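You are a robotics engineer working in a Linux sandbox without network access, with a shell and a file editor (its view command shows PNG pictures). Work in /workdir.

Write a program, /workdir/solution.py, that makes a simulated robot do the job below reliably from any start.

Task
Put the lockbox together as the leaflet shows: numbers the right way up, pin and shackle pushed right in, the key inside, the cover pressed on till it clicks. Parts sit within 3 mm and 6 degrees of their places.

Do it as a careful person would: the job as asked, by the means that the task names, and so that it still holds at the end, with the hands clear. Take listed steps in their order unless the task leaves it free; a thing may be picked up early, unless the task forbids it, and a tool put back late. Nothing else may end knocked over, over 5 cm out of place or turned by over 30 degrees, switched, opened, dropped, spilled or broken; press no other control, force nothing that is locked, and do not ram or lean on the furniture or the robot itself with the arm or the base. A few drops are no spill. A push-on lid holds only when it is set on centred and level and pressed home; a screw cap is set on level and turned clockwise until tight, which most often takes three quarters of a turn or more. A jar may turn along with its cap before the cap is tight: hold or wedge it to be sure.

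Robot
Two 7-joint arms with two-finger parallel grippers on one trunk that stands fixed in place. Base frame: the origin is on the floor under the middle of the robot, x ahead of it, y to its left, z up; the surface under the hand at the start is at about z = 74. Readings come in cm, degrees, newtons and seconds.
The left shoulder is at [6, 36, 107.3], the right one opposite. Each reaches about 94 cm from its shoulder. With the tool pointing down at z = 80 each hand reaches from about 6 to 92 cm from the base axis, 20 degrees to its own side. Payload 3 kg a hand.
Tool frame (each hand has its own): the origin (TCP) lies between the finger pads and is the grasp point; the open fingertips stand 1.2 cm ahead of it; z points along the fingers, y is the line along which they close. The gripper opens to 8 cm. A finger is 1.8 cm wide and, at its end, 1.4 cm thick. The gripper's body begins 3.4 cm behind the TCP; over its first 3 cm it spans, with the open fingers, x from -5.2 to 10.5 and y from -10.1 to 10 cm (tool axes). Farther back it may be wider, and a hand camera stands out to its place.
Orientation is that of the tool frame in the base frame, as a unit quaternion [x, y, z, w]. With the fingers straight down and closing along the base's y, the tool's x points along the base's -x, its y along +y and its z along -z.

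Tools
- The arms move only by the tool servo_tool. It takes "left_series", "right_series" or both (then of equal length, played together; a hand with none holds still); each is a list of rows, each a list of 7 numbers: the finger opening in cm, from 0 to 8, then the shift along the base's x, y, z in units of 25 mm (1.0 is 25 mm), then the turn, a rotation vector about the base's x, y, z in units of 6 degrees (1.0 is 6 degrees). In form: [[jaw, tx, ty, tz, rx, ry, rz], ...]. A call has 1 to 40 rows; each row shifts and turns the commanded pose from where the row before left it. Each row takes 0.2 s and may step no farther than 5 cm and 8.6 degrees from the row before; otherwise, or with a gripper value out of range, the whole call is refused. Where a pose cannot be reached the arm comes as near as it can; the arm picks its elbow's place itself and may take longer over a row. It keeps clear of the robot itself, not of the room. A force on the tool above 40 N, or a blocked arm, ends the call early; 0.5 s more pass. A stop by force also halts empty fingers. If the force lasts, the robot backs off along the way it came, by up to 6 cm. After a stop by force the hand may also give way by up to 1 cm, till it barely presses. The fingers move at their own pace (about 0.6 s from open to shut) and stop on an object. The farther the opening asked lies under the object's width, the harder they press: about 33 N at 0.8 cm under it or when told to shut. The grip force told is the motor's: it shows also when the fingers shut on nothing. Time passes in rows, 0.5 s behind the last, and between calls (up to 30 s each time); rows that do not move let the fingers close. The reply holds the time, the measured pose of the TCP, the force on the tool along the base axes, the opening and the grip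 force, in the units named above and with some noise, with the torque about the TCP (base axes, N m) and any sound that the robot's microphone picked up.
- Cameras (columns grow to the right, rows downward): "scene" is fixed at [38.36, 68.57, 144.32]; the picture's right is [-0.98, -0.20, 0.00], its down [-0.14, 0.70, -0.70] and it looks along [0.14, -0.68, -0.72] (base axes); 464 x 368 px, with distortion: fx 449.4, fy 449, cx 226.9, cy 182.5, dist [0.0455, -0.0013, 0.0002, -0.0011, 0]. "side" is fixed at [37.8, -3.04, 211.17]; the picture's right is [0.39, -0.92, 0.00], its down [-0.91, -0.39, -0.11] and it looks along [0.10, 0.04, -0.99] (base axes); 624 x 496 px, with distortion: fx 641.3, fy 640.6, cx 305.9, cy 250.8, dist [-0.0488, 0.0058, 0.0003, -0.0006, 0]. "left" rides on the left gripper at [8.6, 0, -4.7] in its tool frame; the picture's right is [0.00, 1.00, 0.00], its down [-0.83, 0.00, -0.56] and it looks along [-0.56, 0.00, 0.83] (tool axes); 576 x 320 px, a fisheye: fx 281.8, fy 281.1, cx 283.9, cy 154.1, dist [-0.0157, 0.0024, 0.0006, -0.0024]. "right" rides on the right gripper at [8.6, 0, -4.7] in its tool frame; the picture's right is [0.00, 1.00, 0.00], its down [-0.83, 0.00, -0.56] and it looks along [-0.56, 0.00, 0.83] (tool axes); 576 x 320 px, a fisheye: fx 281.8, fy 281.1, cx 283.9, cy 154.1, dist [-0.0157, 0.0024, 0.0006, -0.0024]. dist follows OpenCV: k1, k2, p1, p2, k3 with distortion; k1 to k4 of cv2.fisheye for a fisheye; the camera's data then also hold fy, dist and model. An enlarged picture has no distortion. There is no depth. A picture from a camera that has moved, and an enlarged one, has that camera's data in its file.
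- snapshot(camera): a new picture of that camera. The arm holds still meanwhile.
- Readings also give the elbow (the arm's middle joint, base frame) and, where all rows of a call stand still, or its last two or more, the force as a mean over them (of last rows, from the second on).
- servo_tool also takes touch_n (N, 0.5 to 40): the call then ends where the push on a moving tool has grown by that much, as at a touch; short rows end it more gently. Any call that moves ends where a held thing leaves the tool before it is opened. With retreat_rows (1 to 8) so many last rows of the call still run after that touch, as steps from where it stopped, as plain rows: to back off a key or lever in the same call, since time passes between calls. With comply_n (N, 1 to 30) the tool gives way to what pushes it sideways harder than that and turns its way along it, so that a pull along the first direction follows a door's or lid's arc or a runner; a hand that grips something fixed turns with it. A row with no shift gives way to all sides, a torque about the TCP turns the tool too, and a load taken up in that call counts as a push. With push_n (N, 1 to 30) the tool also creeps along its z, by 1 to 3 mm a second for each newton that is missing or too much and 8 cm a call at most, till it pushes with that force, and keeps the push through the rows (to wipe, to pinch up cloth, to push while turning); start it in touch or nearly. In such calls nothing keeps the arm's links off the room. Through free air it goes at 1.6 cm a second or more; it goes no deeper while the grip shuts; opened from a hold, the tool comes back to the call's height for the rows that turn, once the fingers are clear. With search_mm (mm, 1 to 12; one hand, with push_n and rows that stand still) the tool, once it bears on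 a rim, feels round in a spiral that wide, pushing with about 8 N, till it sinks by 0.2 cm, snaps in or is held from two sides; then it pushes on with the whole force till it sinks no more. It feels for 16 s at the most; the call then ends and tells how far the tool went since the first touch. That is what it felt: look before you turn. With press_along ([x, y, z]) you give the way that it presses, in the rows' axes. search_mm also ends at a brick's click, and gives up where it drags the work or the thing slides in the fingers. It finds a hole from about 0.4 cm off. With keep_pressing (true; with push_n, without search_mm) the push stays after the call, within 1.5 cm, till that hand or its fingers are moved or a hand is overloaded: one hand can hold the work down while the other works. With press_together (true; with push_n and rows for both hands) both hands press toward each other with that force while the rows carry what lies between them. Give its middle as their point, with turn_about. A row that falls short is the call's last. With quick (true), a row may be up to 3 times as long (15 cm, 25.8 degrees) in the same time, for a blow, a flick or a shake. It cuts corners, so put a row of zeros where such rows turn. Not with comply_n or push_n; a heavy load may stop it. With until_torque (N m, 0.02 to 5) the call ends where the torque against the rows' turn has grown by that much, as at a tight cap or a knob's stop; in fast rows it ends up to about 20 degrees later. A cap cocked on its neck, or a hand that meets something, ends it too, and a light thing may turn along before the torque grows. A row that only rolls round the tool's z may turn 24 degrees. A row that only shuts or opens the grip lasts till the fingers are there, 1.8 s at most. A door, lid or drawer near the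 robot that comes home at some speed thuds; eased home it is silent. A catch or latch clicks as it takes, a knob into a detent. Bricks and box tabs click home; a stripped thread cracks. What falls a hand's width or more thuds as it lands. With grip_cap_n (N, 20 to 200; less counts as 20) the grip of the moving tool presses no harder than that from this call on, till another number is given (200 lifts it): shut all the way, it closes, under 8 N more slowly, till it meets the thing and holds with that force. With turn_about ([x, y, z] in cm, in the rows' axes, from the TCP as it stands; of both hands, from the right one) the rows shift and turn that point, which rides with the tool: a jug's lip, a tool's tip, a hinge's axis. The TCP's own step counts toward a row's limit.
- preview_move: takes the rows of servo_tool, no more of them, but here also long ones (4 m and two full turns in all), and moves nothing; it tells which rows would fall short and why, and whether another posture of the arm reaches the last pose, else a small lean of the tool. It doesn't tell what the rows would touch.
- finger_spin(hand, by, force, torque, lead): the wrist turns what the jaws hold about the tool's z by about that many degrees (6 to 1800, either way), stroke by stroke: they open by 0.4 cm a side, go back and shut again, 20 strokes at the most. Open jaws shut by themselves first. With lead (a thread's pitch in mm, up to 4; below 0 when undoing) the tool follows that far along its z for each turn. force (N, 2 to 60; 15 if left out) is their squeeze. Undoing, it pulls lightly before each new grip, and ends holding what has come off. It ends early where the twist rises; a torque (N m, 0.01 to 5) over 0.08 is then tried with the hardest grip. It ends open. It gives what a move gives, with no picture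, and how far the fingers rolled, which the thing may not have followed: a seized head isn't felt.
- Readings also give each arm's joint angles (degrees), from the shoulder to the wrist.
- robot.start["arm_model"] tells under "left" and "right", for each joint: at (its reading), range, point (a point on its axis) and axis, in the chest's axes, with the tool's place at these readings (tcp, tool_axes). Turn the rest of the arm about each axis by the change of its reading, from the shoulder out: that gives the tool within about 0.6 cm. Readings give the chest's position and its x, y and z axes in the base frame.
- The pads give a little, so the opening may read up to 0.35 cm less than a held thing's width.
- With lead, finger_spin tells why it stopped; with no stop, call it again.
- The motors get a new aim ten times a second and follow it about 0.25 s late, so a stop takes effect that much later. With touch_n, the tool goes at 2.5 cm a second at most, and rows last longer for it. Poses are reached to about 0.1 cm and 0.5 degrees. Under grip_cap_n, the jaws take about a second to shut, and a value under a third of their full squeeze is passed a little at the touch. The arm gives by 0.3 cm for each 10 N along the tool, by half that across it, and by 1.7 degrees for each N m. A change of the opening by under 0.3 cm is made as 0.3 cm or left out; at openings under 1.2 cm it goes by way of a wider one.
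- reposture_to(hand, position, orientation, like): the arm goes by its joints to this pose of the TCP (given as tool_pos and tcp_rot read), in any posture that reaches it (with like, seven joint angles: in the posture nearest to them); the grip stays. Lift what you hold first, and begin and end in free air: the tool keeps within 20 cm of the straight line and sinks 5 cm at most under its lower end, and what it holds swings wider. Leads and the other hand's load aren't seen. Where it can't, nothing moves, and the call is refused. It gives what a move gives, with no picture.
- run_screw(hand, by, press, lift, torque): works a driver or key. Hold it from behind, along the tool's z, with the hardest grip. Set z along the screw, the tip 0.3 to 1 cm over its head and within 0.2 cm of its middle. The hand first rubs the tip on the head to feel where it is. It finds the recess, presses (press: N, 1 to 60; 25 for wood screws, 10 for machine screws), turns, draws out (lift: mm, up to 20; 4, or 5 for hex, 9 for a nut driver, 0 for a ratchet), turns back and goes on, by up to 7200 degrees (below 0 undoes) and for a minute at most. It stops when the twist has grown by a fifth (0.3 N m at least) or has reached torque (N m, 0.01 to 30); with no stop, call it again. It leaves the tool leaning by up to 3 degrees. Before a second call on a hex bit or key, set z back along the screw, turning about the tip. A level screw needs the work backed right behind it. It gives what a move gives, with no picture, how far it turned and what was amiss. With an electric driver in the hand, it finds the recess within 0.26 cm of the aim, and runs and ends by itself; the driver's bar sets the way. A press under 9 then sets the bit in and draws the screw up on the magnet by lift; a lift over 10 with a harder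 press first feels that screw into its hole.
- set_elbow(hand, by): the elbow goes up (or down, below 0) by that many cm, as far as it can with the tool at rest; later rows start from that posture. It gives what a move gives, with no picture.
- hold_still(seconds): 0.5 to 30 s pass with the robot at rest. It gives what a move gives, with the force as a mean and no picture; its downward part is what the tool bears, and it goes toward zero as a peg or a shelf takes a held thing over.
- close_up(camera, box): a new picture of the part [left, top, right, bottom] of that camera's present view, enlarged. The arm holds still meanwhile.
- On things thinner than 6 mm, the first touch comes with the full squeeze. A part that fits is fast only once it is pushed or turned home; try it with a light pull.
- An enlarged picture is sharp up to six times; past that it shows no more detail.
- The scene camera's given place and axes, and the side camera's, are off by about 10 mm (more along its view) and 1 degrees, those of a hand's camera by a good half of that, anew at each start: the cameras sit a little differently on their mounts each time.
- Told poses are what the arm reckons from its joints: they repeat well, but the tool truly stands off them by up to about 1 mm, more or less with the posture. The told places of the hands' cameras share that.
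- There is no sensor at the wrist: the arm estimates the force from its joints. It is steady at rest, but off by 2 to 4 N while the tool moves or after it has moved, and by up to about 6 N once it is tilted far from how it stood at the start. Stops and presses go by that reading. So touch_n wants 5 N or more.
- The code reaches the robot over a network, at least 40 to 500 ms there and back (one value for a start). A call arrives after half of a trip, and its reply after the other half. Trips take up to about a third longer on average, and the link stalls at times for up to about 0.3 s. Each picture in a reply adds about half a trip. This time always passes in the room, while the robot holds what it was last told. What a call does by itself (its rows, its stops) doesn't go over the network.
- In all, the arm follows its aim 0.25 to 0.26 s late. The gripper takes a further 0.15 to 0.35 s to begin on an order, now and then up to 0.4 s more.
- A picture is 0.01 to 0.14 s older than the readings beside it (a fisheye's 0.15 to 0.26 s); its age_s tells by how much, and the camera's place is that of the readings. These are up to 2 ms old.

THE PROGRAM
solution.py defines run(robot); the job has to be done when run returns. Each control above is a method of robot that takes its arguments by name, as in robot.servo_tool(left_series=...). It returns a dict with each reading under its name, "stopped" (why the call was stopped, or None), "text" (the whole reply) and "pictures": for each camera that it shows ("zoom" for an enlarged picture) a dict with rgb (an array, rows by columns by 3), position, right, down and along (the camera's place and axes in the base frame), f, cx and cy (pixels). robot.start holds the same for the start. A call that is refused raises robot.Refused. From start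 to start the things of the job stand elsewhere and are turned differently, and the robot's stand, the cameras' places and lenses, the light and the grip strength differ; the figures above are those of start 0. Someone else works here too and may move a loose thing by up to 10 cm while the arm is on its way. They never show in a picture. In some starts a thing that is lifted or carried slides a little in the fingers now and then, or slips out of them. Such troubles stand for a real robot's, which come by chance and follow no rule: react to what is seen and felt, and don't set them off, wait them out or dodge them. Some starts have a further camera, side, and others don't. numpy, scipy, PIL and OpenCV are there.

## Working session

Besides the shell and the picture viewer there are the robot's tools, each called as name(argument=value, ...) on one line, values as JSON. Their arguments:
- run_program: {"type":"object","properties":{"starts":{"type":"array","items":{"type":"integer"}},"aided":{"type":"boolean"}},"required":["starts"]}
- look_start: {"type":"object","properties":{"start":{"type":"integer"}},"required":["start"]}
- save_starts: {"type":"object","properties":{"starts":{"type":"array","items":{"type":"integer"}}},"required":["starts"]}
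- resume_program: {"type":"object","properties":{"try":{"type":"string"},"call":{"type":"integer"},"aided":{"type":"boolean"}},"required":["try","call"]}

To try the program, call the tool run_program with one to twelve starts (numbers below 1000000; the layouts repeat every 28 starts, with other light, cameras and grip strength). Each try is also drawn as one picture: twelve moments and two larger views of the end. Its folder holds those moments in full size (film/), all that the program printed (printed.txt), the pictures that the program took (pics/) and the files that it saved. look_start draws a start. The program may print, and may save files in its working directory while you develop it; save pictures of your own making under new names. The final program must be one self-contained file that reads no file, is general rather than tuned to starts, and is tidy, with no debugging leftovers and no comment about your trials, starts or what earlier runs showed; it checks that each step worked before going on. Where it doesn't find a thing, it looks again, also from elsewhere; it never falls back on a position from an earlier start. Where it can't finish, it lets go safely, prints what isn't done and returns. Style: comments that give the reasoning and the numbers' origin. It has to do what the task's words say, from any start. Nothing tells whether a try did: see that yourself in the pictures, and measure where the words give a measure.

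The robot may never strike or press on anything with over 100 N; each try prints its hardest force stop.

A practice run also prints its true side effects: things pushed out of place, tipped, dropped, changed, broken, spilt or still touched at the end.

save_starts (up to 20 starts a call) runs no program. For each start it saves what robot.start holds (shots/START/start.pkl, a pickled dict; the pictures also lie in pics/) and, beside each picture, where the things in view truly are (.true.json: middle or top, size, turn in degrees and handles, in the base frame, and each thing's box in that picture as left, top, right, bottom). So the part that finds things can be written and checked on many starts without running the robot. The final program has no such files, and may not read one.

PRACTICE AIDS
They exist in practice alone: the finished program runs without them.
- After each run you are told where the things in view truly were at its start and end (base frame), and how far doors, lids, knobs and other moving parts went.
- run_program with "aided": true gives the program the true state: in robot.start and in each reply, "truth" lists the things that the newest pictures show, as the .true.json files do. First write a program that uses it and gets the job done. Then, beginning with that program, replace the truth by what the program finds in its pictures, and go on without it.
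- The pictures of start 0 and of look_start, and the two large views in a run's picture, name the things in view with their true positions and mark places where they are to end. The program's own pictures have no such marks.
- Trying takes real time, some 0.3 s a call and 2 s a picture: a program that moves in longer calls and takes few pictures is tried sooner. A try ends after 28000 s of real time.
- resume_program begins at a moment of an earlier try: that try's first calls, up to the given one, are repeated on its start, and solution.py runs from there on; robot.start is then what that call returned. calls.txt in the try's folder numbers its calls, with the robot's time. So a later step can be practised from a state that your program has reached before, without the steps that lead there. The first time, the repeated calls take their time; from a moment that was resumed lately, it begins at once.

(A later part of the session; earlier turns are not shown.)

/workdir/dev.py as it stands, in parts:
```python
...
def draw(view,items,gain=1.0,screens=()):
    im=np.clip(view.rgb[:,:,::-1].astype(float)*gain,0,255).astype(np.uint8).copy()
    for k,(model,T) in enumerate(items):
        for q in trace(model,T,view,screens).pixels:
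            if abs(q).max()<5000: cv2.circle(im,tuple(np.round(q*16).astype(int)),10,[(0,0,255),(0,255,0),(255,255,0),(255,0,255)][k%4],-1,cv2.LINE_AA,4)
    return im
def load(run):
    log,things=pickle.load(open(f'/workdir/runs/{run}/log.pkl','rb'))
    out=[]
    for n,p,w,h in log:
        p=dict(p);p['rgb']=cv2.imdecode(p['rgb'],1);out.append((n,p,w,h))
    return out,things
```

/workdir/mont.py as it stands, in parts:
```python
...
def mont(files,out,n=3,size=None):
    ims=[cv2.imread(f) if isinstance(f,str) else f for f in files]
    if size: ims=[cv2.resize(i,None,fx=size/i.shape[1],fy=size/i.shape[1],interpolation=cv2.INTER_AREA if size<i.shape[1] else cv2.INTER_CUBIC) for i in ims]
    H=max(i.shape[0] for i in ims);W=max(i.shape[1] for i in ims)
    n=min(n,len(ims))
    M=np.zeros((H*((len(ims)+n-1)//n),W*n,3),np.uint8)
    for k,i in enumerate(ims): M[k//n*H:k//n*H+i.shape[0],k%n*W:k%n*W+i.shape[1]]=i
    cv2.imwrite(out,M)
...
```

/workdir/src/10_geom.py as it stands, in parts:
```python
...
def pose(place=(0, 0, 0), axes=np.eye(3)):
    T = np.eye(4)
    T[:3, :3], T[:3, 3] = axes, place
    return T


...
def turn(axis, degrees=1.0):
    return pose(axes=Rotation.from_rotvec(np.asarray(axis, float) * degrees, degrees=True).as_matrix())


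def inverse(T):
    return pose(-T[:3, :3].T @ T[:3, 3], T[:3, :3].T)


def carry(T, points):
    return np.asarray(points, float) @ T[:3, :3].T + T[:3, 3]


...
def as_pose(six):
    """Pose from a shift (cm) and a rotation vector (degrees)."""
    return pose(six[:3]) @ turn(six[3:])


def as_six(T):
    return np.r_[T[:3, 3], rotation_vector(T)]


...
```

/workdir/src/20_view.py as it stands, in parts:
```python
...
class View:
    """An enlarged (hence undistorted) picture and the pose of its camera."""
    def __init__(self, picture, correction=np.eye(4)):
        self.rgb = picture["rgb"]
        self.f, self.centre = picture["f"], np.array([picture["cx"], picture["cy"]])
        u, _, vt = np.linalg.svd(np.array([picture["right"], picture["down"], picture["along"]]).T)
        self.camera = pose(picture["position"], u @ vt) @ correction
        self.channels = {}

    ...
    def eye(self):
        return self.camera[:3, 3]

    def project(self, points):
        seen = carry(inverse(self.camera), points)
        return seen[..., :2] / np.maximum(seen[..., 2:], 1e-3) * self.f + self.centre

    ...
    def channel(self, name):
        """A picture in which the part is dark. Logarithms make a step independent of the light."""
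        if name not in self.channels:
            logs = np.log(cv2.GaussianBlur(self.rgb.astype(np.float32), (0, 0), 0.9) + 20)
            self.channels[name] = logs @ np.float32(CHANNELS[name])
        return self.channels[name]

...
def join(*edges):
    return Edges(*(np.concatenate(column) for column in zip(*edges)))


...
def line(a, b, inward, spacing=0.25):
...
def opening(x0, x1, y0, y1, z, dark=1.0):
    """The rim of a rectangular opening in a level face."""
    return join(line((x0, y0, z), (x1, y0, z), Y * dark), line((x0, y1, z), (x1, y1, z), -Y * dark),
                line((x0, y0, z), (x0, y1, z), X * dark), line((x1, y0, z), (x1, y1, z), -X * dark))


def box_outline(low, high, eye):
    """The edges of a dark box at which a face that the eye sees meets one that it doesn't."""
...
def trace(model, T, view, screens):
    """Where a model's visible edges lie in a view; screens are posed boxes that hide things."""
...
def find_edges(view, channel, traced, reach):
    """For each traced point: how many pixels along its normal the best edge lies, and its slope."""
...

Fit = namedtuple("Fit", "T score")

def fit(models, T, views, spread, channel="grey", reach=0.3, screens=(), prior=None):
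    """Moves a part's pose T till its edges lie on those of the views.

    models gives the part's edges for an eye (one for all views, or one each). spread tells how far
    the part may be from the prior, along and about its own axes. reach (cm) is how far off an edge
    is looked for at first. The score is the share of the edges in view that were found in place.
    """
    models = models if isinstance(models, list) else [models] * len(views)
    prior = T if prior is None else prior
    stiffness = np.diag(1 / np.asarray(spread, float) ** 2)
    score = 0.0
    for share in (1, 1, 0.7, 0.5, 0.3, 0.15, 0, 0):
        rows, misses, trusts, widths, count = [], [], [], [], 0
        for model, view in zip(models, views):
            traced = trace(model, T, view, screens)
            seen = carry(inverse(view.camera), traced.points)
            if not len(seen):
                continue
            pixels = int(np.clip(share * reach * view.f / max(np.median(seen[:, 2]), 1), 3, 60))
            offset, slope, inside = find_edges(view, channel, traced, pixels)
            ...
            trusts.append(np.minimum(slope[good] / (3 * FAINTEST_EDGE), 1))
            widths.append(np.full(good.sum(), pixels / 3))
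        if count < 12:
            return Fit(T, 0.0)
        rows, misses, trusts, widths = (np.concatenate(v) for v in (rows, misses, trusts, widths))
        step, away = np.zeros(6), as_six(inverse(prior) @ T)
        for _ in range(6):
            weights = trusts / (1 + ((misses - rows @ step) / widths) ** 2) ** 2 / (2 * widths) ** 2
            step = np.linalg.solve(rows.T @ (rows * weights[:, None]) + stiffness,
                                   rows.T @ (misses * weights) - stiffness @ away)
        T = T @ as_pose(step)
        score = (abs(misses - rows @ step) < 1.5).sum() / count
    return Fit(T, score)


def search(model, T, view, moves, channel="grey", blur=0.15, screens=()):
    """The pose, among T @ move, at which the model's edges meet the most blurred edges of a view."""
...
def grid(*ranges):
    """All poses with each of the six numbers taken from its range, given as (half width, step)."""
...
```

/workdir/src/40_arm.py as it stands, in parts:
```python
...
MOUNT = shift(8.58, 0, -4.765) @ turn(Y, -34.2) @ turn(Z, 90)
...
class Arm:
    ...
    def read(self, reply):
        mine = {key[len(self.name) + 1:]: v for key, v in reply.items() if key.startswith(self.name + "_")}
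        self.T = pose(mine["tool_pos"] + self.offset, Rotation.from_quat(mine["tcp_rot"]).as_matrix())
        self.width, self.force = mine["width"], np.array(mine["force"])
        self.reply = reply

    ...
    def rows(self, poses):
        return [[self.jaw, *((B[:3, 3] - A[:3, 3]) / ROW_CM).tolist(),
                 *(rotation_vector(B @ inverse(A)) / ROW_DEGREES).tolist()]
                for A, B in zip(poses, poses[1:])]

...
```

```bash
cd /workdir && cat src/40_arm.py && cat exp.py && cat dev.py && cat mont.py && cat lay.py
```

```text
# ---------------------------------------------------------------------------
# One arm and its camera
# ---------------------------------------------------------------------------

DOWN = turn(Y, 180)  # fingers down, closing along the base's y, camera on the robot's side
# The camera in the tool's frame, as the robot tells it; it truly sits some millimetres off.
MOUNT = shift(8.58, 0, -4.765) @ turn(Y, -34.2) @ turn(Z, 90)
TIP = 1.2  # the fingertips stand this far ahead of the TCP
ROW_CM, ROW_DEGREES, MOST_ROWS = 2.5, 6.0, 40  # units and length of a servo_tool call


class Trouble(Exception):
    """A step did not go as it should."""


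def hand_pose(place, yaw, pitch=0.0):
    """Fingers down, turned by yaw; a positive pitch leans the wrist away from the camera's side."""
    return pose(place) @ turn(Z, yaw) @ turn(Y, pitch) @ DOWN


def lean_and_yaw(T):
    """Splits a tool's orientation into a lean from the vertical and a turn about it."""
    axis = np.cross(-Z, T[:3, 2])
    lean = unit(axis) * math.degrees(math.atan2(np.linalg.norm(axis), -T[2, 2]))
    return lean, yaw_of(turn(lean, -1) @ T @ DOWN)


class Arm:
    def __init__(self, robot, name):
        self.robot, self.name = robot, name
        self.side = 1 if name == "left" else -1
        start = robot.start
        self.shoulder = np.add(start["chest position"], start["arm_model"][name]["point"][0])
        self.lens = start["pictures"][name]
        self.correction = np.eye(4)  # from the camera's told pose to its true one
        # The camera's told pose has more digits than the tool's, so it is the one that counts,
        # and the tool's readings are set off to agree with it.
        self.offset = np.zeros(3)
        self.read(start)
        self.offset = (View(self.lens).camera @ inverse(MOUNT))[:3, 3] - self.T[:3, 3]
        self.read(start)
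        self.jaw = float(np.clip(self.width, 0, 8))

    def read(self, reply):
        mine = {key[len(self.name) + 1:]: v for key, v in reply.items() if key.startswith(self.name + "_")}
        self.T = pose(mine["tool_pos"] + self.offset, Rotation.from_quat(mine["tcp_rot"]).as_matrix())
        self.width, self.force = mine["width"], np.array(mine["force"])
        self.reply = reply

    # --- moving

    def wind(self, T):
        """About where the last joint stands at a pose; it goes from -119 to 209 on this scale."""
        x, y = T[:2, 3] - self.shoulder[:2]
        return (self.side * (math.degrees(math.atan2(y, x)) - lean_and_yaw(T)[1]) + 135) % 360 - 135

    def stretch(self, T):
        """Distance from the shoulder to the wrist, which lies 21 cm behind the TCP and 8.8 cm aside."""
        flange = T[:3, 3] - 21 * T[:3, 2] - self.shoulder
        return np.linalg.norm(flange - 8.8 * unit(flange - T[:3, 2] * (flange @ T[:3, 2])))

    def comfortable(self, T):
        # Upper arm and forearm are 71.9 cm long together.
        return -107 < self.wind(T) < 197 and 24 < self.stretch(T) < 70.5

    def path(self, A, B, step):
        """Poses along the straight way from A to B, turning the way that the last joint allows."""
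        (lean_a, yaw_a), (lean_b, yaw_b) = lean_and_yaw(A), lean_and_yaw(B)
        rough = self.side * (self.wind(A) - self.wind(B))
        spin = (yaw_b - yaw_a - rough + 180) % 360 - 180 + rough
        count = max(1, math.ceil(gap(A, B)[0] / step),
                    math.ceil((abs(spin) + np.linalg.norm(lean_b - lean_a)) / min(8.0, 4 * step)))
        return [pose(A[:3, 3] + s * (B[:3, 3] - A[:3, 3])) @ turn(lean_a + s * (lean_b - lean_a))
                @ turn(Z, yaw_a + s * spin) @ DOWN for s in np.arange(1, count + 1) / count]

    def through(self, goals, step):
        poses = [self.T]
        for goal in goals:
            poses += self.path(poses[-1], goal, step)
        return poses

    def rows(self, poses):
        return [[self.jaw, *((B[:3, 3] - A[:3, 3]) / ROW_CM).tolist(),
                 *(rotation_vector(B @ inverse(A)) / ROW_DEGREES).tolist()]
                for A, B in zip(poses, poses[1:])]

    def reaches(self, *goals):
        """Whether the robot expects to get through these poses, the other arm standing as it does."""
        poses = self.through(goals, 4.0)
        poses = poses[:-1:math.ceil(len(poses) / (MOST_ROWS - 1))] + poses[-1:]
        try:
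            return "fall short" not in self.robot.preview_move(**{self.name + "_series": self.rows(poses)})["text"]
        except self.robot.Refused:
            return False

    def send(self, rows, **options):
        """Runs the rows and tells why they were stopped, if they were."""
        for first in range(0, len(rows), MOST_ROWS):
            series = {self.name + "_series": rows[first:first + MOST_ROWS]}
            self.read(self.robot.servo_tool(**series, **options))
            if self.reply["stopped"]:
                break
        return self.reply["stopped"]

    def move(self, *goals, step=4.0, **options):
        # The still row at the end lets the arm catch up before it is read.
        return self.send(self.rows(self.through(goals, step) + [goals[-1]]), **options)

    def set_jaw(self, width, **options):
        self.jaw = float(width)
        self.send(self.rows([self.T] * 3), **options)

    # --- looking

    def look(self, points):
        """An enlarged picture that shows these points, as far as the camera sees them."""
        seen = carry(inverse(self.T @ MOUNT @ self.correction), points)
        off_axis = np.arctan2(np.linalg.norm(seen[:, :2], axis=1), seen[:, 2])
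        pixels = unit(seen[:, :2]) * off_axis[:, None] * self.lens["f"] + (self.lens["cx"], self.lens["cy"])
        size = np.array(self.lens["rgb"].shape[1::-1])
        # An enlargement is sharp up to six times, so a smaller box gains nothing.
        half = np.clip(np.ptp(pixels, axis=0) / 2, size[0] / 12, 170)
        half = np.minimum(half, size / 2)
        middle = np.clip((pixels.min(0) + pixels.max(0)) / 2, half, size - half)
        return self.look_in(np.r_[middle - half, middle + half])

    def look_in(self, box):
        reply = self.robot.close_up(camera=self.name, box=[int(v) for v in box])
        view = View(reply["pictures"]["zoom"], self.correction)
        view.tool = view.camera @ inverse(MOUNT @ self.correction)
        self.T = view.tool
        return view

    def aimed(self, target, distance, yaw, pitch=0.0):
        """The tool's pose that has the target in the middle of the picture."""
        T = hand_pose((0, 0, 0), yaw, pitch)
        return pose(target - carry(T @ MOUNT, Z * distance)) @ T

import pickle
def corners(T,h): return carry(T,[(x,y,z) for x in(-h[0],h[0]) for y in(-h[1],h[1]) for z in(-h[2],h[2])])
def run(robot):
    arms={n:Arm(robot,n) for n in('left','right')}
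    log=[];seen={}
    orig=robot.close_up
    def note(name,arm,view):
        log.append((name,dict(rgb=cv2.imencode('.png',view.rgb)[1],f=view.f,cx=view.centre[0],cy=view.centre[1],position=view.camera[:3,3],right=view.camera[:3,0],down=view.camera[:3,1],along=view.camera[:3,2]),arm.width,arm.name))
    def upd(r):
        for t in r.get('truth',[]): seen[(t['name'],tuple(t['centre']))]=t
    upd(robot.start)
    def rest(a): a.move(hand_pose((32,46*a.side,104),0))
    for a in arms.values(): rest(a)
    for a in arms.values():
        for w in (8,2.5):
            a.set_jaw(w)
            for s in (-1,1):
                note('finger',a,a.look(corners(a.T@shift(0,s*(w/2+.6),0),(1.2,1.2,1.6))))
        a.set_jaw(8)
        ys=(30,0) if a.side>0 else (-30,-2)
        for y in ys:
            for x,pitch in((34,-20),(36,30),(58,15)):
                T=hand_pose((0,0,0),0,pitch);T=pose(np.array([x,y,112])-(T@MOUNT)[:3,3])@T
                st=a.move(T);e=gap(a.T,T)
                if st or e[0]>.3: print('survey',a.name,x,y,st,e,a.reply['text'][-300:])
                note('survey',a,a.look_in([124,0,444,300]))
                upd(robot.snapshot(camera=a.name))
        rest(a)
    print([ (t['centre'],t['yaw']) for t in seen.values() if t['name']=='leaflet'])
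    for t in sorted(seen.values(),key=lambda t:-t['centre'][1]):
        if t['name'] not in('lockbox case','number wheel','axle pin','steel shackle','door key','lockbox cover'): continue
        C=np.array(t['centre']);a=arms['left' if C[1]>2 else 'right'];b=arms['right' if C[1]>2 else 'left']
        if b.T[1,3]*b.side<45: b.move(raised(b.T,4));rest(b)
        big=t['name'] in('lockbox case','lockbox cover')
        az=math.degrees(math.atan2(C[1]-a.shoulder[1],C[0]-6))
        r=max(t['size'])/2+2
        for dy,p in ((0,0),(55,0),(-55,0))+(((0,20),(90*-a.side,10)) if t['name']=='lockbox case' else ()):
            T=a.aimed(C,24 if big else 20,az+dy,p)
            if not a.comfortable(T): continue
            st=a.move(T)
            if st or gap(a.T,T)[0]>.3: print(t['name'],st,gap(a.T,T),a.reply['text'][-300:])
            note(t['name'],a,a.look(corners(pose(C),(r,r,2))))
    pickle.dump((log,list(seen.values())),open('log.pkl','wb'))
import glob,pickle,sys,cv2,numpy as np
np.set_printoptions(suppress=True,linewidth=200,precision=3)
for _f in sorted(glob.glob('/workdir/src/[0-8]*.py')): exec(compile(open(_f).read(),_f,'exec'))
from mont import mont
from lay import truth
def draw(view,items,gain=1.0,screens=()):
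    im=np.clip(view.rgb[:,:,::-1].astype(float)*gain,0,255).astype(np.uint8).copy()
    for k,(model,T) in enumerate(items):
        for q in trace(model,T,view,screens).pixels:
            if abs(q).max()<5000: cv2.circle(im,tuple(np.round(q*16).astype(int)),10,[(0,0,255),(0,255,0),(255,255,0),(255,0,255)][k%4],-1,cv2.LINE_AA,4)
    return im
def load(run):
    log,things=pickle.load(open(f'/workdir/runs/{run}/log.pkl','rb'))
    out=[]
    for n,p,w,h in log:
        p=dict(p);p['rgb']=cv2.imdecode(p['rgb'],1);out.append((n,p,w,h))
    return out,things
import sys,cv2,numpy as np
def mont(files,out,n=3,size=None):
    ims=[cv2.imread(f) if isinstance(f,str) else f for f in files]
    if size: ims=[cv2.resize(i,None,fx=size/i.shape[1],fy=size/i.shape[1],interpolation=cv2.INTER_AREA if size<i.shape[1] else cv2.INTER_CUBIC) for i in ims]
    H=max(i.shape[0] for i in ims);W=max(i.shape[1] for i in ims)
    n=min(n,len(ims))
    M=np.zeros((H*((len(ims)+n-1)//n),W*n,3),np.uint8)
    for k,i in enumerate(ims): M[k//n*H:k//n*H+i.shape[0],k%n*W:k%n*W+i.shape[1]]=i
    cv2.imwrite(out,M)
if __name__=='__main__':
    mont(sys.argv[4:],sys.argv[1],int(sys.argv[2]),int(sys.argv[3]))
import json,glob,pickle
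def truth(s):
    T={}
    for f in sorted(glob.glob(f'/workdir/shots/{s}/pics/*.true.json')):
        for t in json.load(open(f))['things']:
            T[(t['name'],tuple(t['centre']))]=t
    return [t for k,t in sorted(T.items())]
if __name__=='__main__':
  for s in range(28):
    T=truth(s)
    def f(n): return ' '.join('(%.0f,%.0f,%.1f y%d t%d)'%(*t['centre'],t['yaw'],t['tilt']) for t in T if t['name']==n)
    print(s,'case',f('lockbox case'),'cover',f('lockbox cover'),'pin',f('axle pin'),'shk',f('steel shackle'),'leaf',f('leaflet'))
  print(set((t['name'],tuple(t['size'])) for s in range(28) for t in truth(s)))
```

View /workdir/start0/pics/000_scene.png

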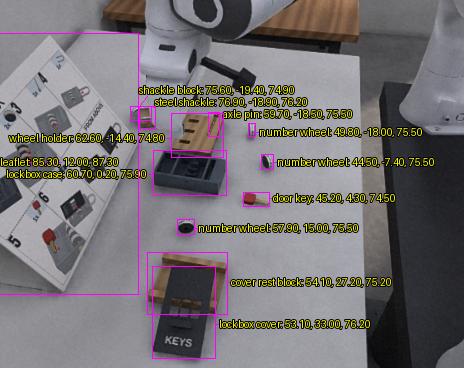

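```bash
cd /workdir && ls start0 start0/pics v | head -120; cat start0/pics/000_scene.true.json 2>/dev/null | head -c 3000; python3 -c "
from dev import *
log,th=load('009_start0')
for i,(n,p,w,h) in enumerate(log): print(i,n,h,round(p['f']),np.round(p['position'],1))
for t in th: print(t)
"
```

```text
start0:
pics

start0/pics:
000_left.json
000_left.png
000_right.json
000_right.png
000_scene.json
000_scene.png
000_side.json
000_side.png

v:
L13.pkl
a.png
b.png
cal9.pkl
m_left.png
m_right.png
m_scene.png
m_side.png
x13.pkl
0 finger left 906 [ 23.4  45.9 108.7]
1 finger left 911 [ 23.4  45.9 108.7]
2 finger left 1070 [ 23.4  45.9 108.7]
3 finger left 1073 [ 23.4  45.9 108.7]
4 survey left 392 [ 34.   30.  112.1]
5 survey left 392 [ 36.  30. 112.]
6 survey left 392 [ 58.   30.  111.9]
7 survey left 392 [ 34.    0.1 112. ]
8 survey left 392 [ 36.   -0.1 112. ]
9 survey left 392 [ 58.1   0.  112. ]
10 finger right 906 [ 23.5 -45.9 108.8]
11 finger right 911 [ 23.5 -45.9 108.8]
12 finger right 1070 [ 23.5 -45.9 108.8]
13 finger right 1073 [ 23.5 -45.9 108.8]
14 survey right 392 [ 34.  -29.9 112. ]
15 survey right 392 [ 35.9 -30.1 111.9]
16 survey right 392 [ 58. -30. 112.]
17 survey right 392 [ 34.  -2. 112.]
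18 survey right 392 [ 35.9  -2.1 112. ]
19 survey right 392 [ 58.  -2. 112.]
20 lockbox cover left 526 [39.7 34.  96.2]
21 lockbox cover left 435 [44.6 22.4 96. ]
22 lockbox cover left 443 [46.1 44.5 96.2]
23 number wheel left 1116 [47.5 19.2 92.1]
24 number wheel left 1042 [48.5  8.9 92. ]
25 number wheel left 1200 [55.4 25.8 92. ]
26 door key left 746 [36.5 11.4 91. ]
27 door key left 857 [34.4  1.2 91.1]
28 door key left 935 [46.  15.6 91.1]
29 lockbox case right 440 [49.4 -7.3 95.8]
30 lockbox case right 528 [ 60.4 -13.3  95.8]
31 lockbox case right 477 [48.1  5.1 95.8]
32 lockbox case right 437 [55.8 -3.1 99.2]
33 lockbox case right 436 [66.2 -7.9 97.8]
34 number wheel right 1042 [ 35.4 -14.1  92. ]
35 number wheel right 1311 [ 44.9 -18.6  92.1]
36 number wheel right 1161 [33.8 -3.8 92.1]
37 number wheel right 1116 [ 39.4 -22.3  92. ]
38 number wheel right 1214 [ 47.4 -28.9  92.1]
39 number wheel right 1049 [ 40.4 -12.   92. ]
40 axle pin right 589 [ 49.  -21.9  92.1]
41 axle pin right 602 [ 56.4 -29.3  92. ]
42 axle pin right 521 [ 50.7 -11.7  92.1]
43 steel shackle right 621 [ 65.9 -21.6  92.7]
44 steel shackle right 577 [ 72.9 -29.4  92.8]
45 steel shackle right 518 [ 68.4 -11.5  92.6]
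{'name': 'lockbox case', 'centre': [60.7, 0.2, 75.9], 'size': [7.8, 14.4, 3.8], 'yaw': 89.0, 'tilt': 0, 'foot_top_z': [74.0, 77.8]}
{'name': 'number wheel', 'centre': [49.8, -18.0, 75.5], 'size': [1.2, 3.1, 3.1], 'yaw': -166.0, 'tilt': 0, 'foot_top_z': [74.0, 77.1]}
{'name': 'number wheel', 'centre': [44.5, -7.4, 75.5], 'size': [1.2, 3.1, 3.1], 'yaw': -142.0, 'tilt': 0, 'foot_top_z': [74.0, 77.1]}
{'name': 'number wheel', 'centre': [57.9, 15.0, 75.5], 'size': [1.2, 3.1, 3.1], 'yaw': -71.0, 'tilt': 0, 'foot_top_z': [74.0, 77.1]}
{'name': 'axle pin', 'centre': [59.7, -18.5, 75.5], 'size': [9.1, 1.3, 1.3], 'yaw': -91.0, 'tilt': 0, 'foot_top_z': [74.8, 76.1]}
{'name': 'steel shackle', 'centre': [76.9, -18.9, 76.2], 'size': [5.7, 9.0, 1.0], 'yaw': -68.0, 'tilt': 0, 'foot_top_z': [75.7, 76.8]}
{'name': 'door key', 'centre': [45.2, 4.3, 74.5], 'size': [5.6, 2.6, 1.0], 'yaw': 174.0, 'tilt': 0, 'foot_top_z': [74.0, 75.0]}
{'name': 'lockbox cover', 'centre': [53.1, 33.0, 76.2], 'size': [7.8, 14.4, 3.1], 'yaw': -178.0, 'tilt': 14, 'foot_top_z': [72.9, 79.5]}
{'name': 'cover rest block', 'centre': [54.1, 27.2, 75.2], 'size': [9.2, 12.0, 2.4], 'yaw': -91.0, 'tilt': 0, 'foot_top_z': [74.0, 76.4]}
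{'name': 'leaflet', 'centre': [85.3, 12.0, 87.3], 'size': [42.0, 19.3, 26.5], 'yaw': -89.0, 'tilt': 0, 'foot_top_z': [74.0, 100.5]}
{'name': 'wheel holder', 'centre': [62.6, -14.4, 74.8], 'size': [14.0, 9.6, 1.6], 'yaw': -91.0, 'tilt': 0, 'foot_top_z': [74.0, 75.6]}
{'name': 'shackle block', 'centre': [75.6, -19.4, 74.9], 'size': [7.2, 6.8, 1.8], 'yaw': -68.0, 'tilt': 0, 'foot_top_z': [74.0, 75.8]}
```

```bash
cd /workdir && python3 -c "
from dev import *
log,th=load('009_start0')
mont([log[i][1]['rgb'][:,:,::-1] for i in (20,21,22,23,26,29,40,43,44)],'v/a.png',3,520)
"
```

```text
(no output)
```

View /workdir/v/a.png

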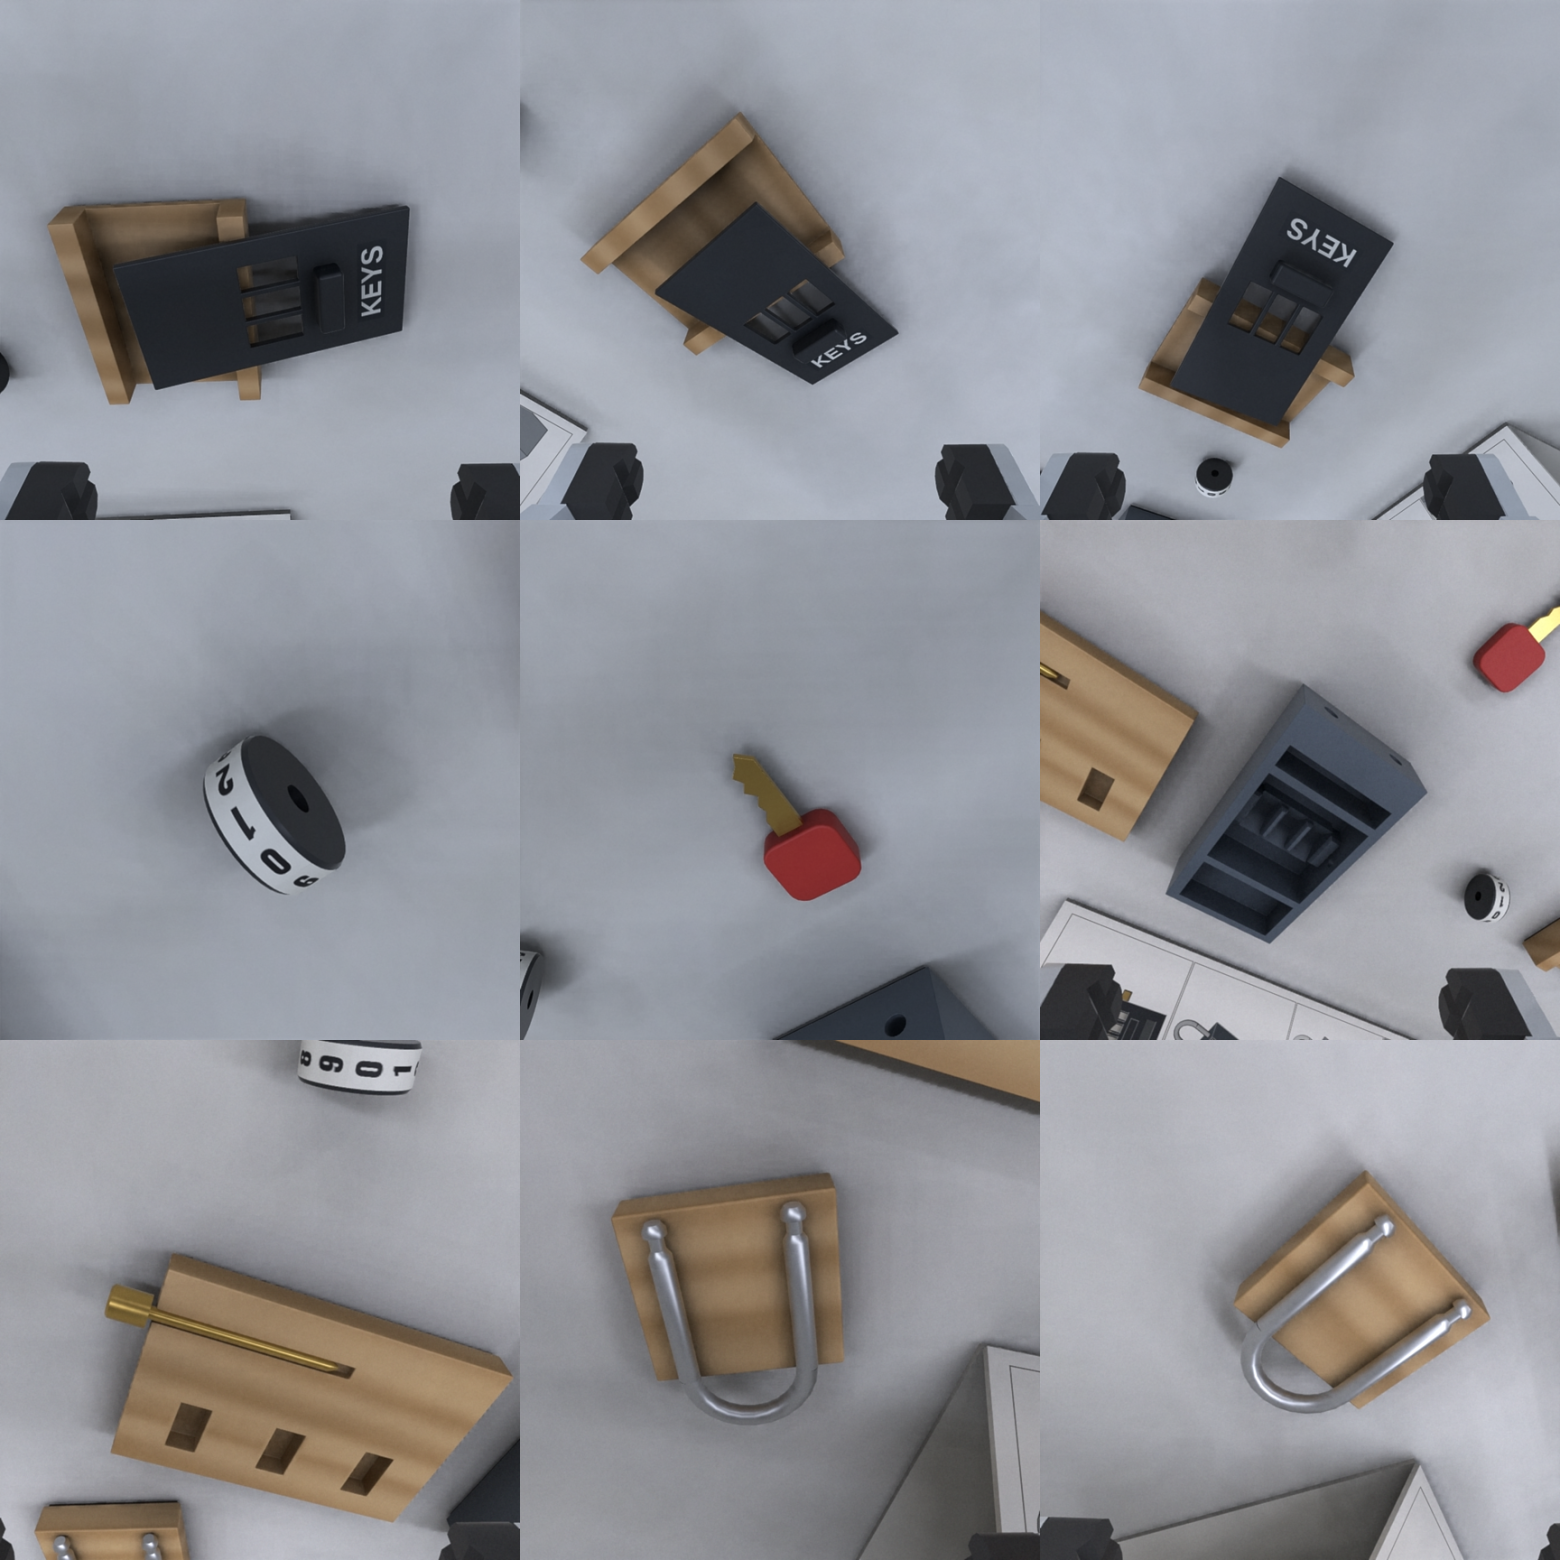

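```bash
cd /workdir && cat m6.py | head -80; python3 -c "
from dev import *
ims=[]
for r in ('009_start0','010_start5'):
  log,th=load(r)
  ims+=[np.clip(log[i][1]['rgb'][:,:,::-1]*1.0,0,255).astype(np.uint8) for i in (0,1,2,3)]
mont(ims,'v/a.png',4,450)
"
```

```text
from dev import *
from scipy.optimize import least_squares
log=pickle.load(open('runs/006_start9/log.pkl','rb'))
MOUNT=shift(8.58,0,-4.765)@turn(Y,-34.2)@turn(Z,90)
L={n:(p,r) for n,p,r in log}
cal=pickle.load(open('v/cal9.pkl','rb'))
exec([l for l in open('m5.py').read().split('\n# corners')[1].split('\nfor n')[0].split('\n',1)][1])
for n,ob in picks.items():
    o=[]
    for h,w,s,uv in ob:
        p,r=L['f_%s_%d_%d'%(h,w,s)];v=View(p);v.camera=MOUNT@cal[h]
        d=v.rays(np.array(uv)*576/450);x=.88 if n in 'ADE' else -.88
        P=v.eye+d*(x-v.eye[0])/d[0];o.append(P*[1,s,1]-[0,w/2,0])
    print(n,*np.round(o,2))
def ln(a,b,i):
    a,b=np.array(a),np.array(b);sh=np.linspace(.1,.9,14)[:,None];return Edges(a+sh*(b-a),unit(b-a)+0*sh,i+0*sh)
def pads(d,w):
    E=[]
    x,yo,zb,zt,xt,yt,yb=d;yi=.2
    for s in(1,-1):
        P=lambda a,b,c:(a,s*(w/2+b),c)
        E+=[ln(P(x,yo,zb),P(x,yt,zt),-Y*s),ln(P(x,yo,zb),P(-x,yb,zb),-Y*s),ln(P(-x,yb,zb),P(-x,yi,zb),X),ln(P(x,yt,zt),P(x,yi,zt),-Z)]
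    return join(*E)
ims=[]
for h in('left','right'):
    vs=[];ws=[]
    for w in (8,5,2):
        for s in(-1,1):
            p,r=L['f_%s_%d_%d'%(h,w,s)];v=View(p);v.camera=MOUNT@cal[h];vs.append(v);ws.append(r[h+'_width'])
    d=np.array([.88,1.0,-.55,1.1,.88,1.0,.9]);T=np.eye(4)
    for r in (25,20,12,6,3,3):
        Ms=[]
        for v,w in zip(vs,ws):
            t=trace(lambda e:pads(d,w),T,v,());o,sl,ins=find_edges(v,'grey',t,r);Ms.append((t.pixels+t.normals*o[:,None],t.normals,ins&(sl>.012)))
        def res(x):
            out=[((v.project(carry(as_pose(x[7:]),pads(x[:7],w).points))-q)*n).sum(1)[ok] for v,w,(q,n,ok) in zip(vs,ws,Ms)]
            return np.concatenate(out+[(x[:7]-d)*.1,x[7:]*[10,.1,10,.01,.01,.01]*(1 if r<10 else 100)])
        s=least_squares(res,np.r_[d,as_six(T)],loss='cauchy',f_scale=r/4);d=s.x[:7];T=as_pose(s.x[7:]);print(h,np.median(abs(s.fun)).round(2),s.x)
    ims+=[draw(vs[i],[(lambda e:pads(d,ws[i]),T)]) for i in(0,5)]
mont(ims,'v/a.png',4,450)
```

View /workdir/v/a.png

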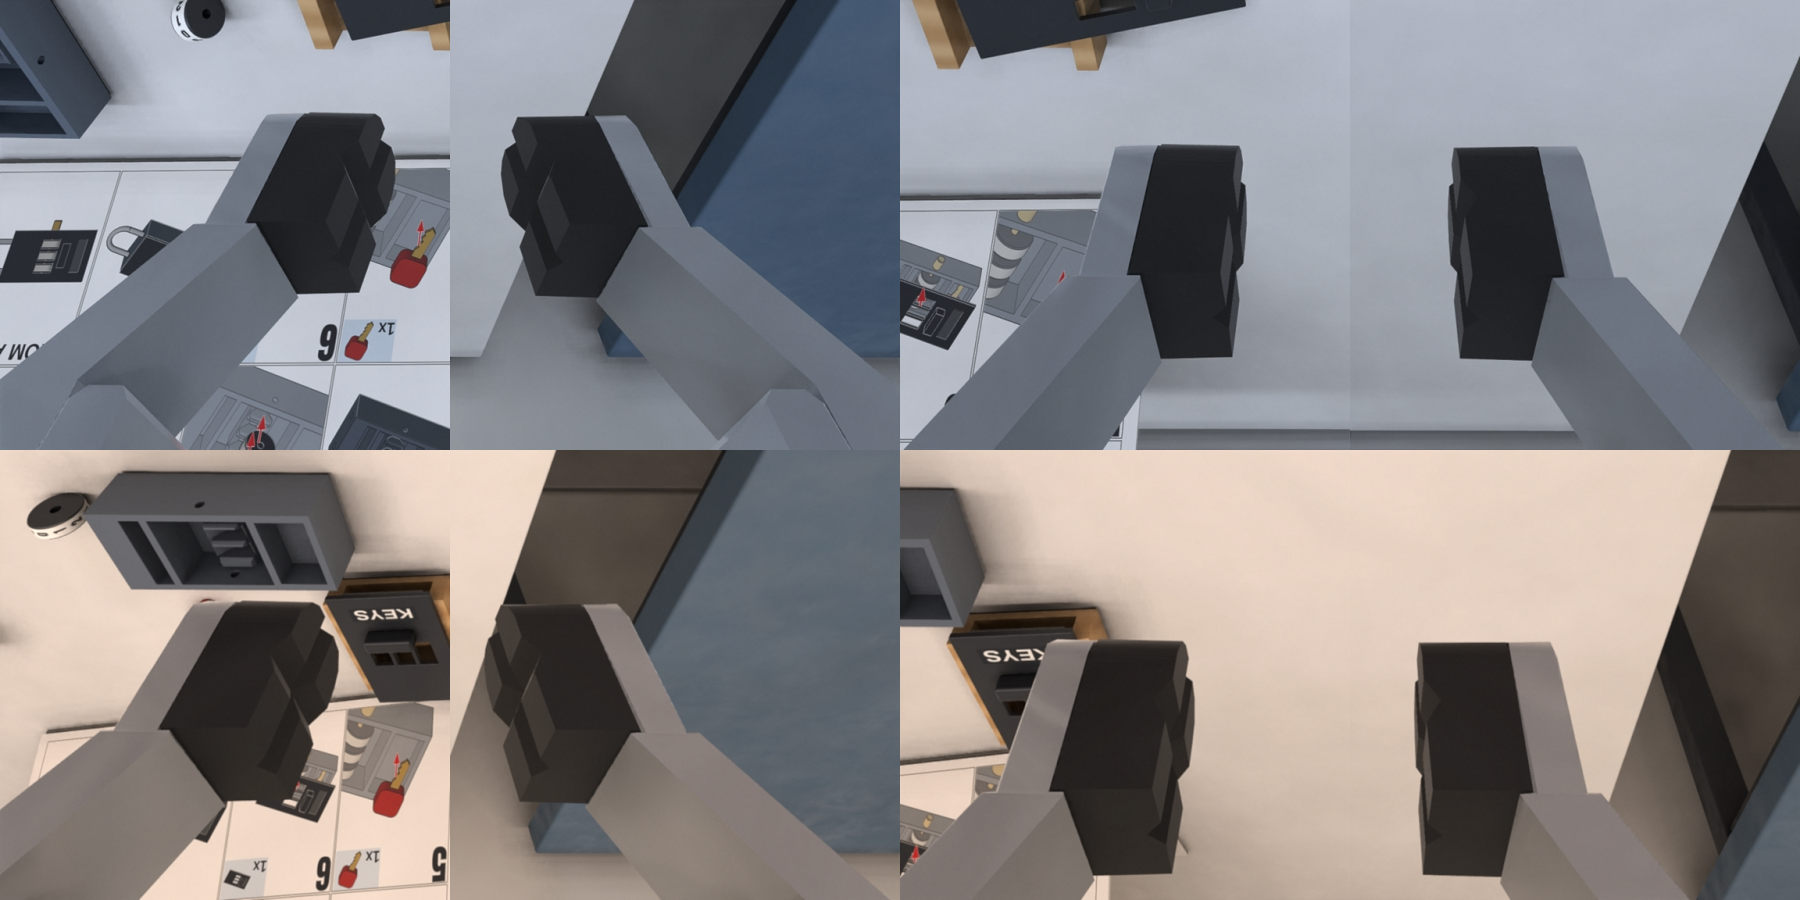

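```bash
cd /workdir && python3 - <<'EOF'
s=open('src/20_view.py').read()
s=s.replace('''        self.camera = pose(picture["position"], u @ vt) @ correction
''','''        self.told = pose(picture["position"], u @ vt)
        self.camera = self.told @ correction
''')
s=s.replace('Fit = namedtuple("Fit", "T score")','Fit = namedtuple("Fit", "T score information", defaults=[None])')
s=s.replace('''    score = 0.0
    for share''','''    for share''')
s=s.replace('''            step = np.linalg.solve(rows.T @ (rows * weights[:, None]) + stiffness,
                                   rows.T @ (misses * weights) - stiffness @ away)
''','''            information = rows.T @ (rows * weights[:, None]) + stiffness
            step = np.linalg.solve(information, rows.T @ (misses * weights) - stiffness @ away)
''')
s=s.replace('''    return Fit(T, score)


def search''','''    return Fit(T, score, information)


def search''')
open('src/20_view.py','w').write(s)
EOF
cat > src/30_parts.py <<'EOF'


# ---------------------------------------------------------------------------
# The parts' shapes (cm). In the finished box all their frames lie as the case's does:
# x toward the pin's head, y toward the shackle, z up.
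# ---------------------------------------------------------------------------

CASE_LOW, CASE_HIGH = np.array([-3.9, -7.2, -3.8]), np.array([3.9, 7.2, 0.0])  # origin: middle of the top


def case_edges(eye):
    """The outline and the rims of the key pocket, the wheels' compartment and the cover's slot."""
    return join(box_outline(CASE_LOW, CASE_HIGH, eye), opening(-3.2, 3.2, -6.7, -3.5, 0),
                opening(-3.3, 3.3, -3.0, 3.4, 0), opening(-3.3, 3.3, 3.92, 5.2, 0))


def pad_edges(width, d=(0.88, 1.0, -0.55, 1.1, 1.0, 0.9)):
    """Edges of the black finger pads in the tool's frame."""
    x, yo, zb, zt, yt, yb = d
    found = []
    for side in (1, -1):
        a, b, c, e, f = (np.array([px, side * (width / 2 + py), pz]) for px, py, pz in
                         ((x, 0.2, zt), (x, yt, zt), (x, yo, zb), (-x, yb, zb), (-x, 0.2, zb)))
        found += [line(a, b, -Z, 0.08), line(b, c, -side * Y, 0.08), line(c, e, -side * Y, 0.08), line(e, f, X, 0.08)]
    return lambda eye: join(*found)
EOF
cat >> dev.py <<'EOF'
from scipy.optimize import least_squares
def tru(t,z=None):
    c=np.array(t['centre'],float)
    if z is not None:c[2]=z
    return pose(c)@turn(Z,t['yaw'])
def dimfit(make,d0,groups,spread,channel='grey',reaches=(8,5,3,3),dw=None,verbose=True,screens=()):
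    """make(d,k)->model for view k ; groups: list of [T,views]; refines d and T"""
    d=np.array(d0,float);dw=np.ones(len(d))*2 if dw is None else np.array(dw,float);spread=np.array(spread,float)
    T0=[g[0] for g in groups]
    for r in reaches:
        n=len(d);H=np.diag(dw**2)*1.0;b=-H@(d-d0);parts=[];allm=[]
        for gi,g in enumerate(groups):
            T,views=g[:2];J=[];M=[];W=[]
            for v in views:
                t=trace(make(d,v),T,v,());o,sl,ins=find_edges(v,channel,t,r);ok=ins&(sl>.012)
                cols=[]
                for k in range(n+6):
                    e=np.zeros(n+6);e[k]=1e-4
                    ed=make(d+e[:n],v)(carry(inverse(T),v.eye))
                    if len(ed.points)!=len(t.points): cols.append(np.zeros(len(o)));continue
                    cols.append(((v.project(carry(T@as_pose(e[n:]),ed.points))-t.pixels)*t.normals).sum(1)/1e-4)
                J.append(np.array(cols).T[ok]);M.append(o[ok]);W.append(np.minimum(sl[ok]/.036,1))
            J=np.concatenate(J);M=np.concatenate(M);W=np.concatenate(W)/(1+(M/(r/3))**2)**2/4
            A=J.T@(J*W[:,None]);c=J.T@(M*W);S=np.diag(1/spread**2);A[n:,n:]+=S;c[n:]-=S@as_six(inverse(T0[gi])@T)
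            K=A[:n,n:]@np.linalg.inv(A[n:,n:]);H+=A[:n,:n]-K@A[n:,:n];b+=c[:n]-K@c[n:];parts.append((A,c));allm.append(M)
        dd=np.linalg.solve(H,b);d=d+dd
        for g,(A,c) in zip(groups,parts): g[0]=g[0]@as_pose(np.linalg.solve(A[n:,n:],c[n:]-A[n:,:n]@dd))
        if verbose: print(r,'d',d,'med',np.median(abs(np.concatenate(allm))).round(2))
    return d
RUNS=['009_start0','009_start1']+['010_start%d'%i for i in range(2,14)]
EOF
cat > c1.py <<'EOF'
from dev import *
# finger fits from scratch on all runs
G=[];ims=[]
for r in RUNS:
    log,th=load(r)
    for h in('left','right'):
        vs=[];ms=[]
        for n,p,w,hh in log:
            if n=='finger' and hh==h:
                v=View(p);v.camera=v.told=MOUNT;v.w=w;vs.append(v);ms.append(pad_edges(w))
        # coarse: translation search over all four views
        moves=grid((1.2,.1),(1.2,.1),(1.2,.15),0,0,0)
        best=[]
        tot=0
        for v,m in zip(vs,ms):
            t=trace(m,np.eye(4),v,());sig=.08*v.f/10
            dn,ac=np.gradient(cv2.GaussianBlur(v.channel('grey'),(0,0),sig)*sig)
            px=np.rint(v.project(t.points[None]+moves[:,None,:3,3]));ins=((px>=0)&(px<576)).all(-1);u,vv=np.where(ins[...,None],px,0).astype(int).transpose(2,0,1)
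            tot=tot+(np.tanh((ac[vv,u]*t.normals[:,0]+dn[vv,u]*t.normals[:,1])/.12)*ins).mean(1)
        T=moves[tot.argmax()]
        f=fit(ms,T,vs,(1,1,1,1,1,1),reach=.15)
        print(r,h,round(tot.max(),2),T[:3,3],as_six(f.T),round(f.score,2),np.sqrt(np.diag(np.linalg.inv(f.information))))
        G.append([f.T,vs])
        if len(ims)<8: ims+=[draw(vs[i],[(ms[i],f.T)]) for i in(0,3)]
mont(ims,'v/a.png',4,400)
pickle.dump([g[0] for g in G],open('v/fing.pkl','wb'))
EOF
time python3 c1.py
```

```text
009_start0 left 1.91 [-0.9  -0.1   0.45] [-0.9   -0.078  0.477 -0.209 -0.336 -0.162] 0.37 [0.011 0.003 0.006 0.096 0.612 0.245]
009_start0 right 1.65 [-0.1  0.   0. ] [-0.215 -0.078  0.078 -0.637 -0.155  0.382] 0.38 [0.01  0.003 0.004 0.092 0.44  0.246]
009_start1 left 1.86 [-0.7 -0.2  0.6] [-0.724 -0.264  0.608 -0.354 -0.318 -0.289] 0.39 [0.011 0.003 0.005 0.093 0.56  0.221]
009_start1 right 1.62 [ 0.6   0.4  -1.05] [ 0.545  0.351 -1.053 -0.328 -0.826 -0.954] 0.45 [0.007 0.003 0.003 0.046 0.328 0.117]
010_start2 left 1.73 [-0.3   0.2   0.75] [-0.238  0.17   0.67  -0.314 -0.305  0.113] 0.39 [0.009 0.003 0.006 0.093 0.664 0.213]
010_start2 right 1.9 [-0.6  0.   0.3] [-0.56  -0.005  0.297 -0.376 -0.428  0.245] 0.38 [0.011 0.003 0.005 0.09  0.585 0.234]
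010_start3 left 1.85 [-0.5  -0.6   0.15] [-0.488 -0.579  0.17   0.349 -0.333 -1.1  ] 0.42 [0.007 0.003 0.005 0.082 0.401 0.146]
010_start3 right 1.46 [ 0.4  0.6 -1.2] [ 0.401  0.544 -1.156  0.072 -1.22   0.619] 0.51 [0.006 0.003 0.003 0.044 0.309 0.123]
010_start4 left 1.67 [-0.2  0.1 -0.3] [-0.199  0.117 -0.234  0.267 -0.27  -1.34 ] 0.41 [0.008 0.003 0.005 0.076 0.368 0.142]
010_start4 right 1.88 [-0.8  0.   0.6] [-0.785 -0.025  0.621 -0.183 -0.3    0.235] 0.4 [0.012 0.003 0.005 0.094 0.534 0.237]
010_start5 left 1.86 [-0.7 -0.6 -0.3] [-0.651 -0.585 -0.288 -0.061 -0.399 -1.112] 0.4 [0.007 0.002 0.005 0.079 0.42  0.145]
010_start5 right 1.87 [-0.6  -0.2  -0.45] [-0.654 -0.173 -0.445 -0.109 -0.113  0.436] 0.37 [0.01  0.003 0.004 0.081 0.391 0.262]
010_start6 left 1.81 [-0.3  0.4 -0.3] [-0.323  0.431 -0.28  -0.096 -0.69  -1.796] 0.43 [0.009 0.003 0.006 0.081 0.362 0.148]
010_start6 right 1.03 [ 0.5 -0.6 -1.2] [ 0.581 -0.687 -1.229 -0.941 -0.638 -0.617] 0.31 [0.008 0.004 0.005 0.087 0.518 0.127]
010_start7 left 1.88 [-0.3  0.1  0. ] [-0.332  0.105  0.007  0.307 -0.258 -1.431] 0.43 [0.008 0.003 0.005 0.075 0.38  0.139]
010_start7 right 1.75 [-0.1 -0.2 -0.3] [-0.045 -0.172 -0.35   0.239 -0.736  1.166] 0.43 [0.007 0.003 0.004 0.064 0.347 0.136]
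010_start8 left 1.77 [ 0.   -0.1  -0.45] [-0.077 -0.075 -0.383 -0.153  0.257 -0.292] 0.37 [0.01  0.003 0.004 0.082 0.357 0.257]
010_start8 right 1.83 [-1.  -0.1  0.6] [-1.023 -0.144  0.65  -0.681 -0.413  0.219] 0.39 [0.011 0.003 0.006 0.101 0.554 0.246]
010_start9 left 1.89 [-0.1  0.   0.9] [-0.144  0.044  0.911 -0.145 -0.241 -0.082] 0.41 [0.011 0.003 0.005 0.098 0.571 0.22 ]
010_start9 right 1.82 [0.1 0.3 0.3] [ 0.199  0.319  0.264  0.071 -0.455  0.201] 0.37 [0.009 0.003 0.006 0.082 0.655 0.193]
010_start10 left 1.74 [-0.6  -0.4  -0.15] [-0.6   -0.365 -0.186 -0.604 -0.056 -0.331] 0.37 [0.01  0.003 0.004 0.085 0.417 0.246]
010_start10 right 1.92 [-1.2  0.3  0.6] [-1.232  0.312  0.623  0.055  0.192  0.637] 0.38 [0.011 0.003 0.006 0.111 0.624 0.253]
010_start11 left 1.61 [ 0.5  -0.2  -1.05] [ 0.602 -0.193 -1.094 -0.141 -0.925 -0.418] 0.52 [0.005 0.004 0.003 0.044 0.31  0.102]
010_start11 right 1.67 [ 0.1 -0.1 -0.9] [ 0.133 -0.075 -0.903  0.084 -0.612  0.718] 0.46 [0.005 0.004 0.004 0.049 0.373 0.105]
010_start12 left 1.72 [ 0.  -0.1 -0.3] [ 0.039 -0.141 -0.285  0.118 -0.962  0.963] 0.42 [0.007 0.003 0.004 0.064 0.366 0.126]
010_start12 right 1.8 [-0.3  -0.1  -0.15] [-0.315 -0.071 -0.198  0.166 -0.094  0.984] 0.38 [0.009 0.003 0.005 0.082 0.613 0.191]
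010_start13 left 1.85 [-0.9   0.4   0.15] [-0.851  0.397  0.115 -0.012 -0.386 -1.343] 0.45 [0.009 0.003 0.005 0.079 0.39  0.152]
010_start13 right 1.78 [ 0.7 -0.2  0. ] [ 0.665 -0.234  0.039 -0.103 -0.206  0.309] 0.39 [0.008 0.003 0.004 0.082 0.417 0.19 ]
real	0m14.707s
user	0m13.975s
sys	0m0.912s
```

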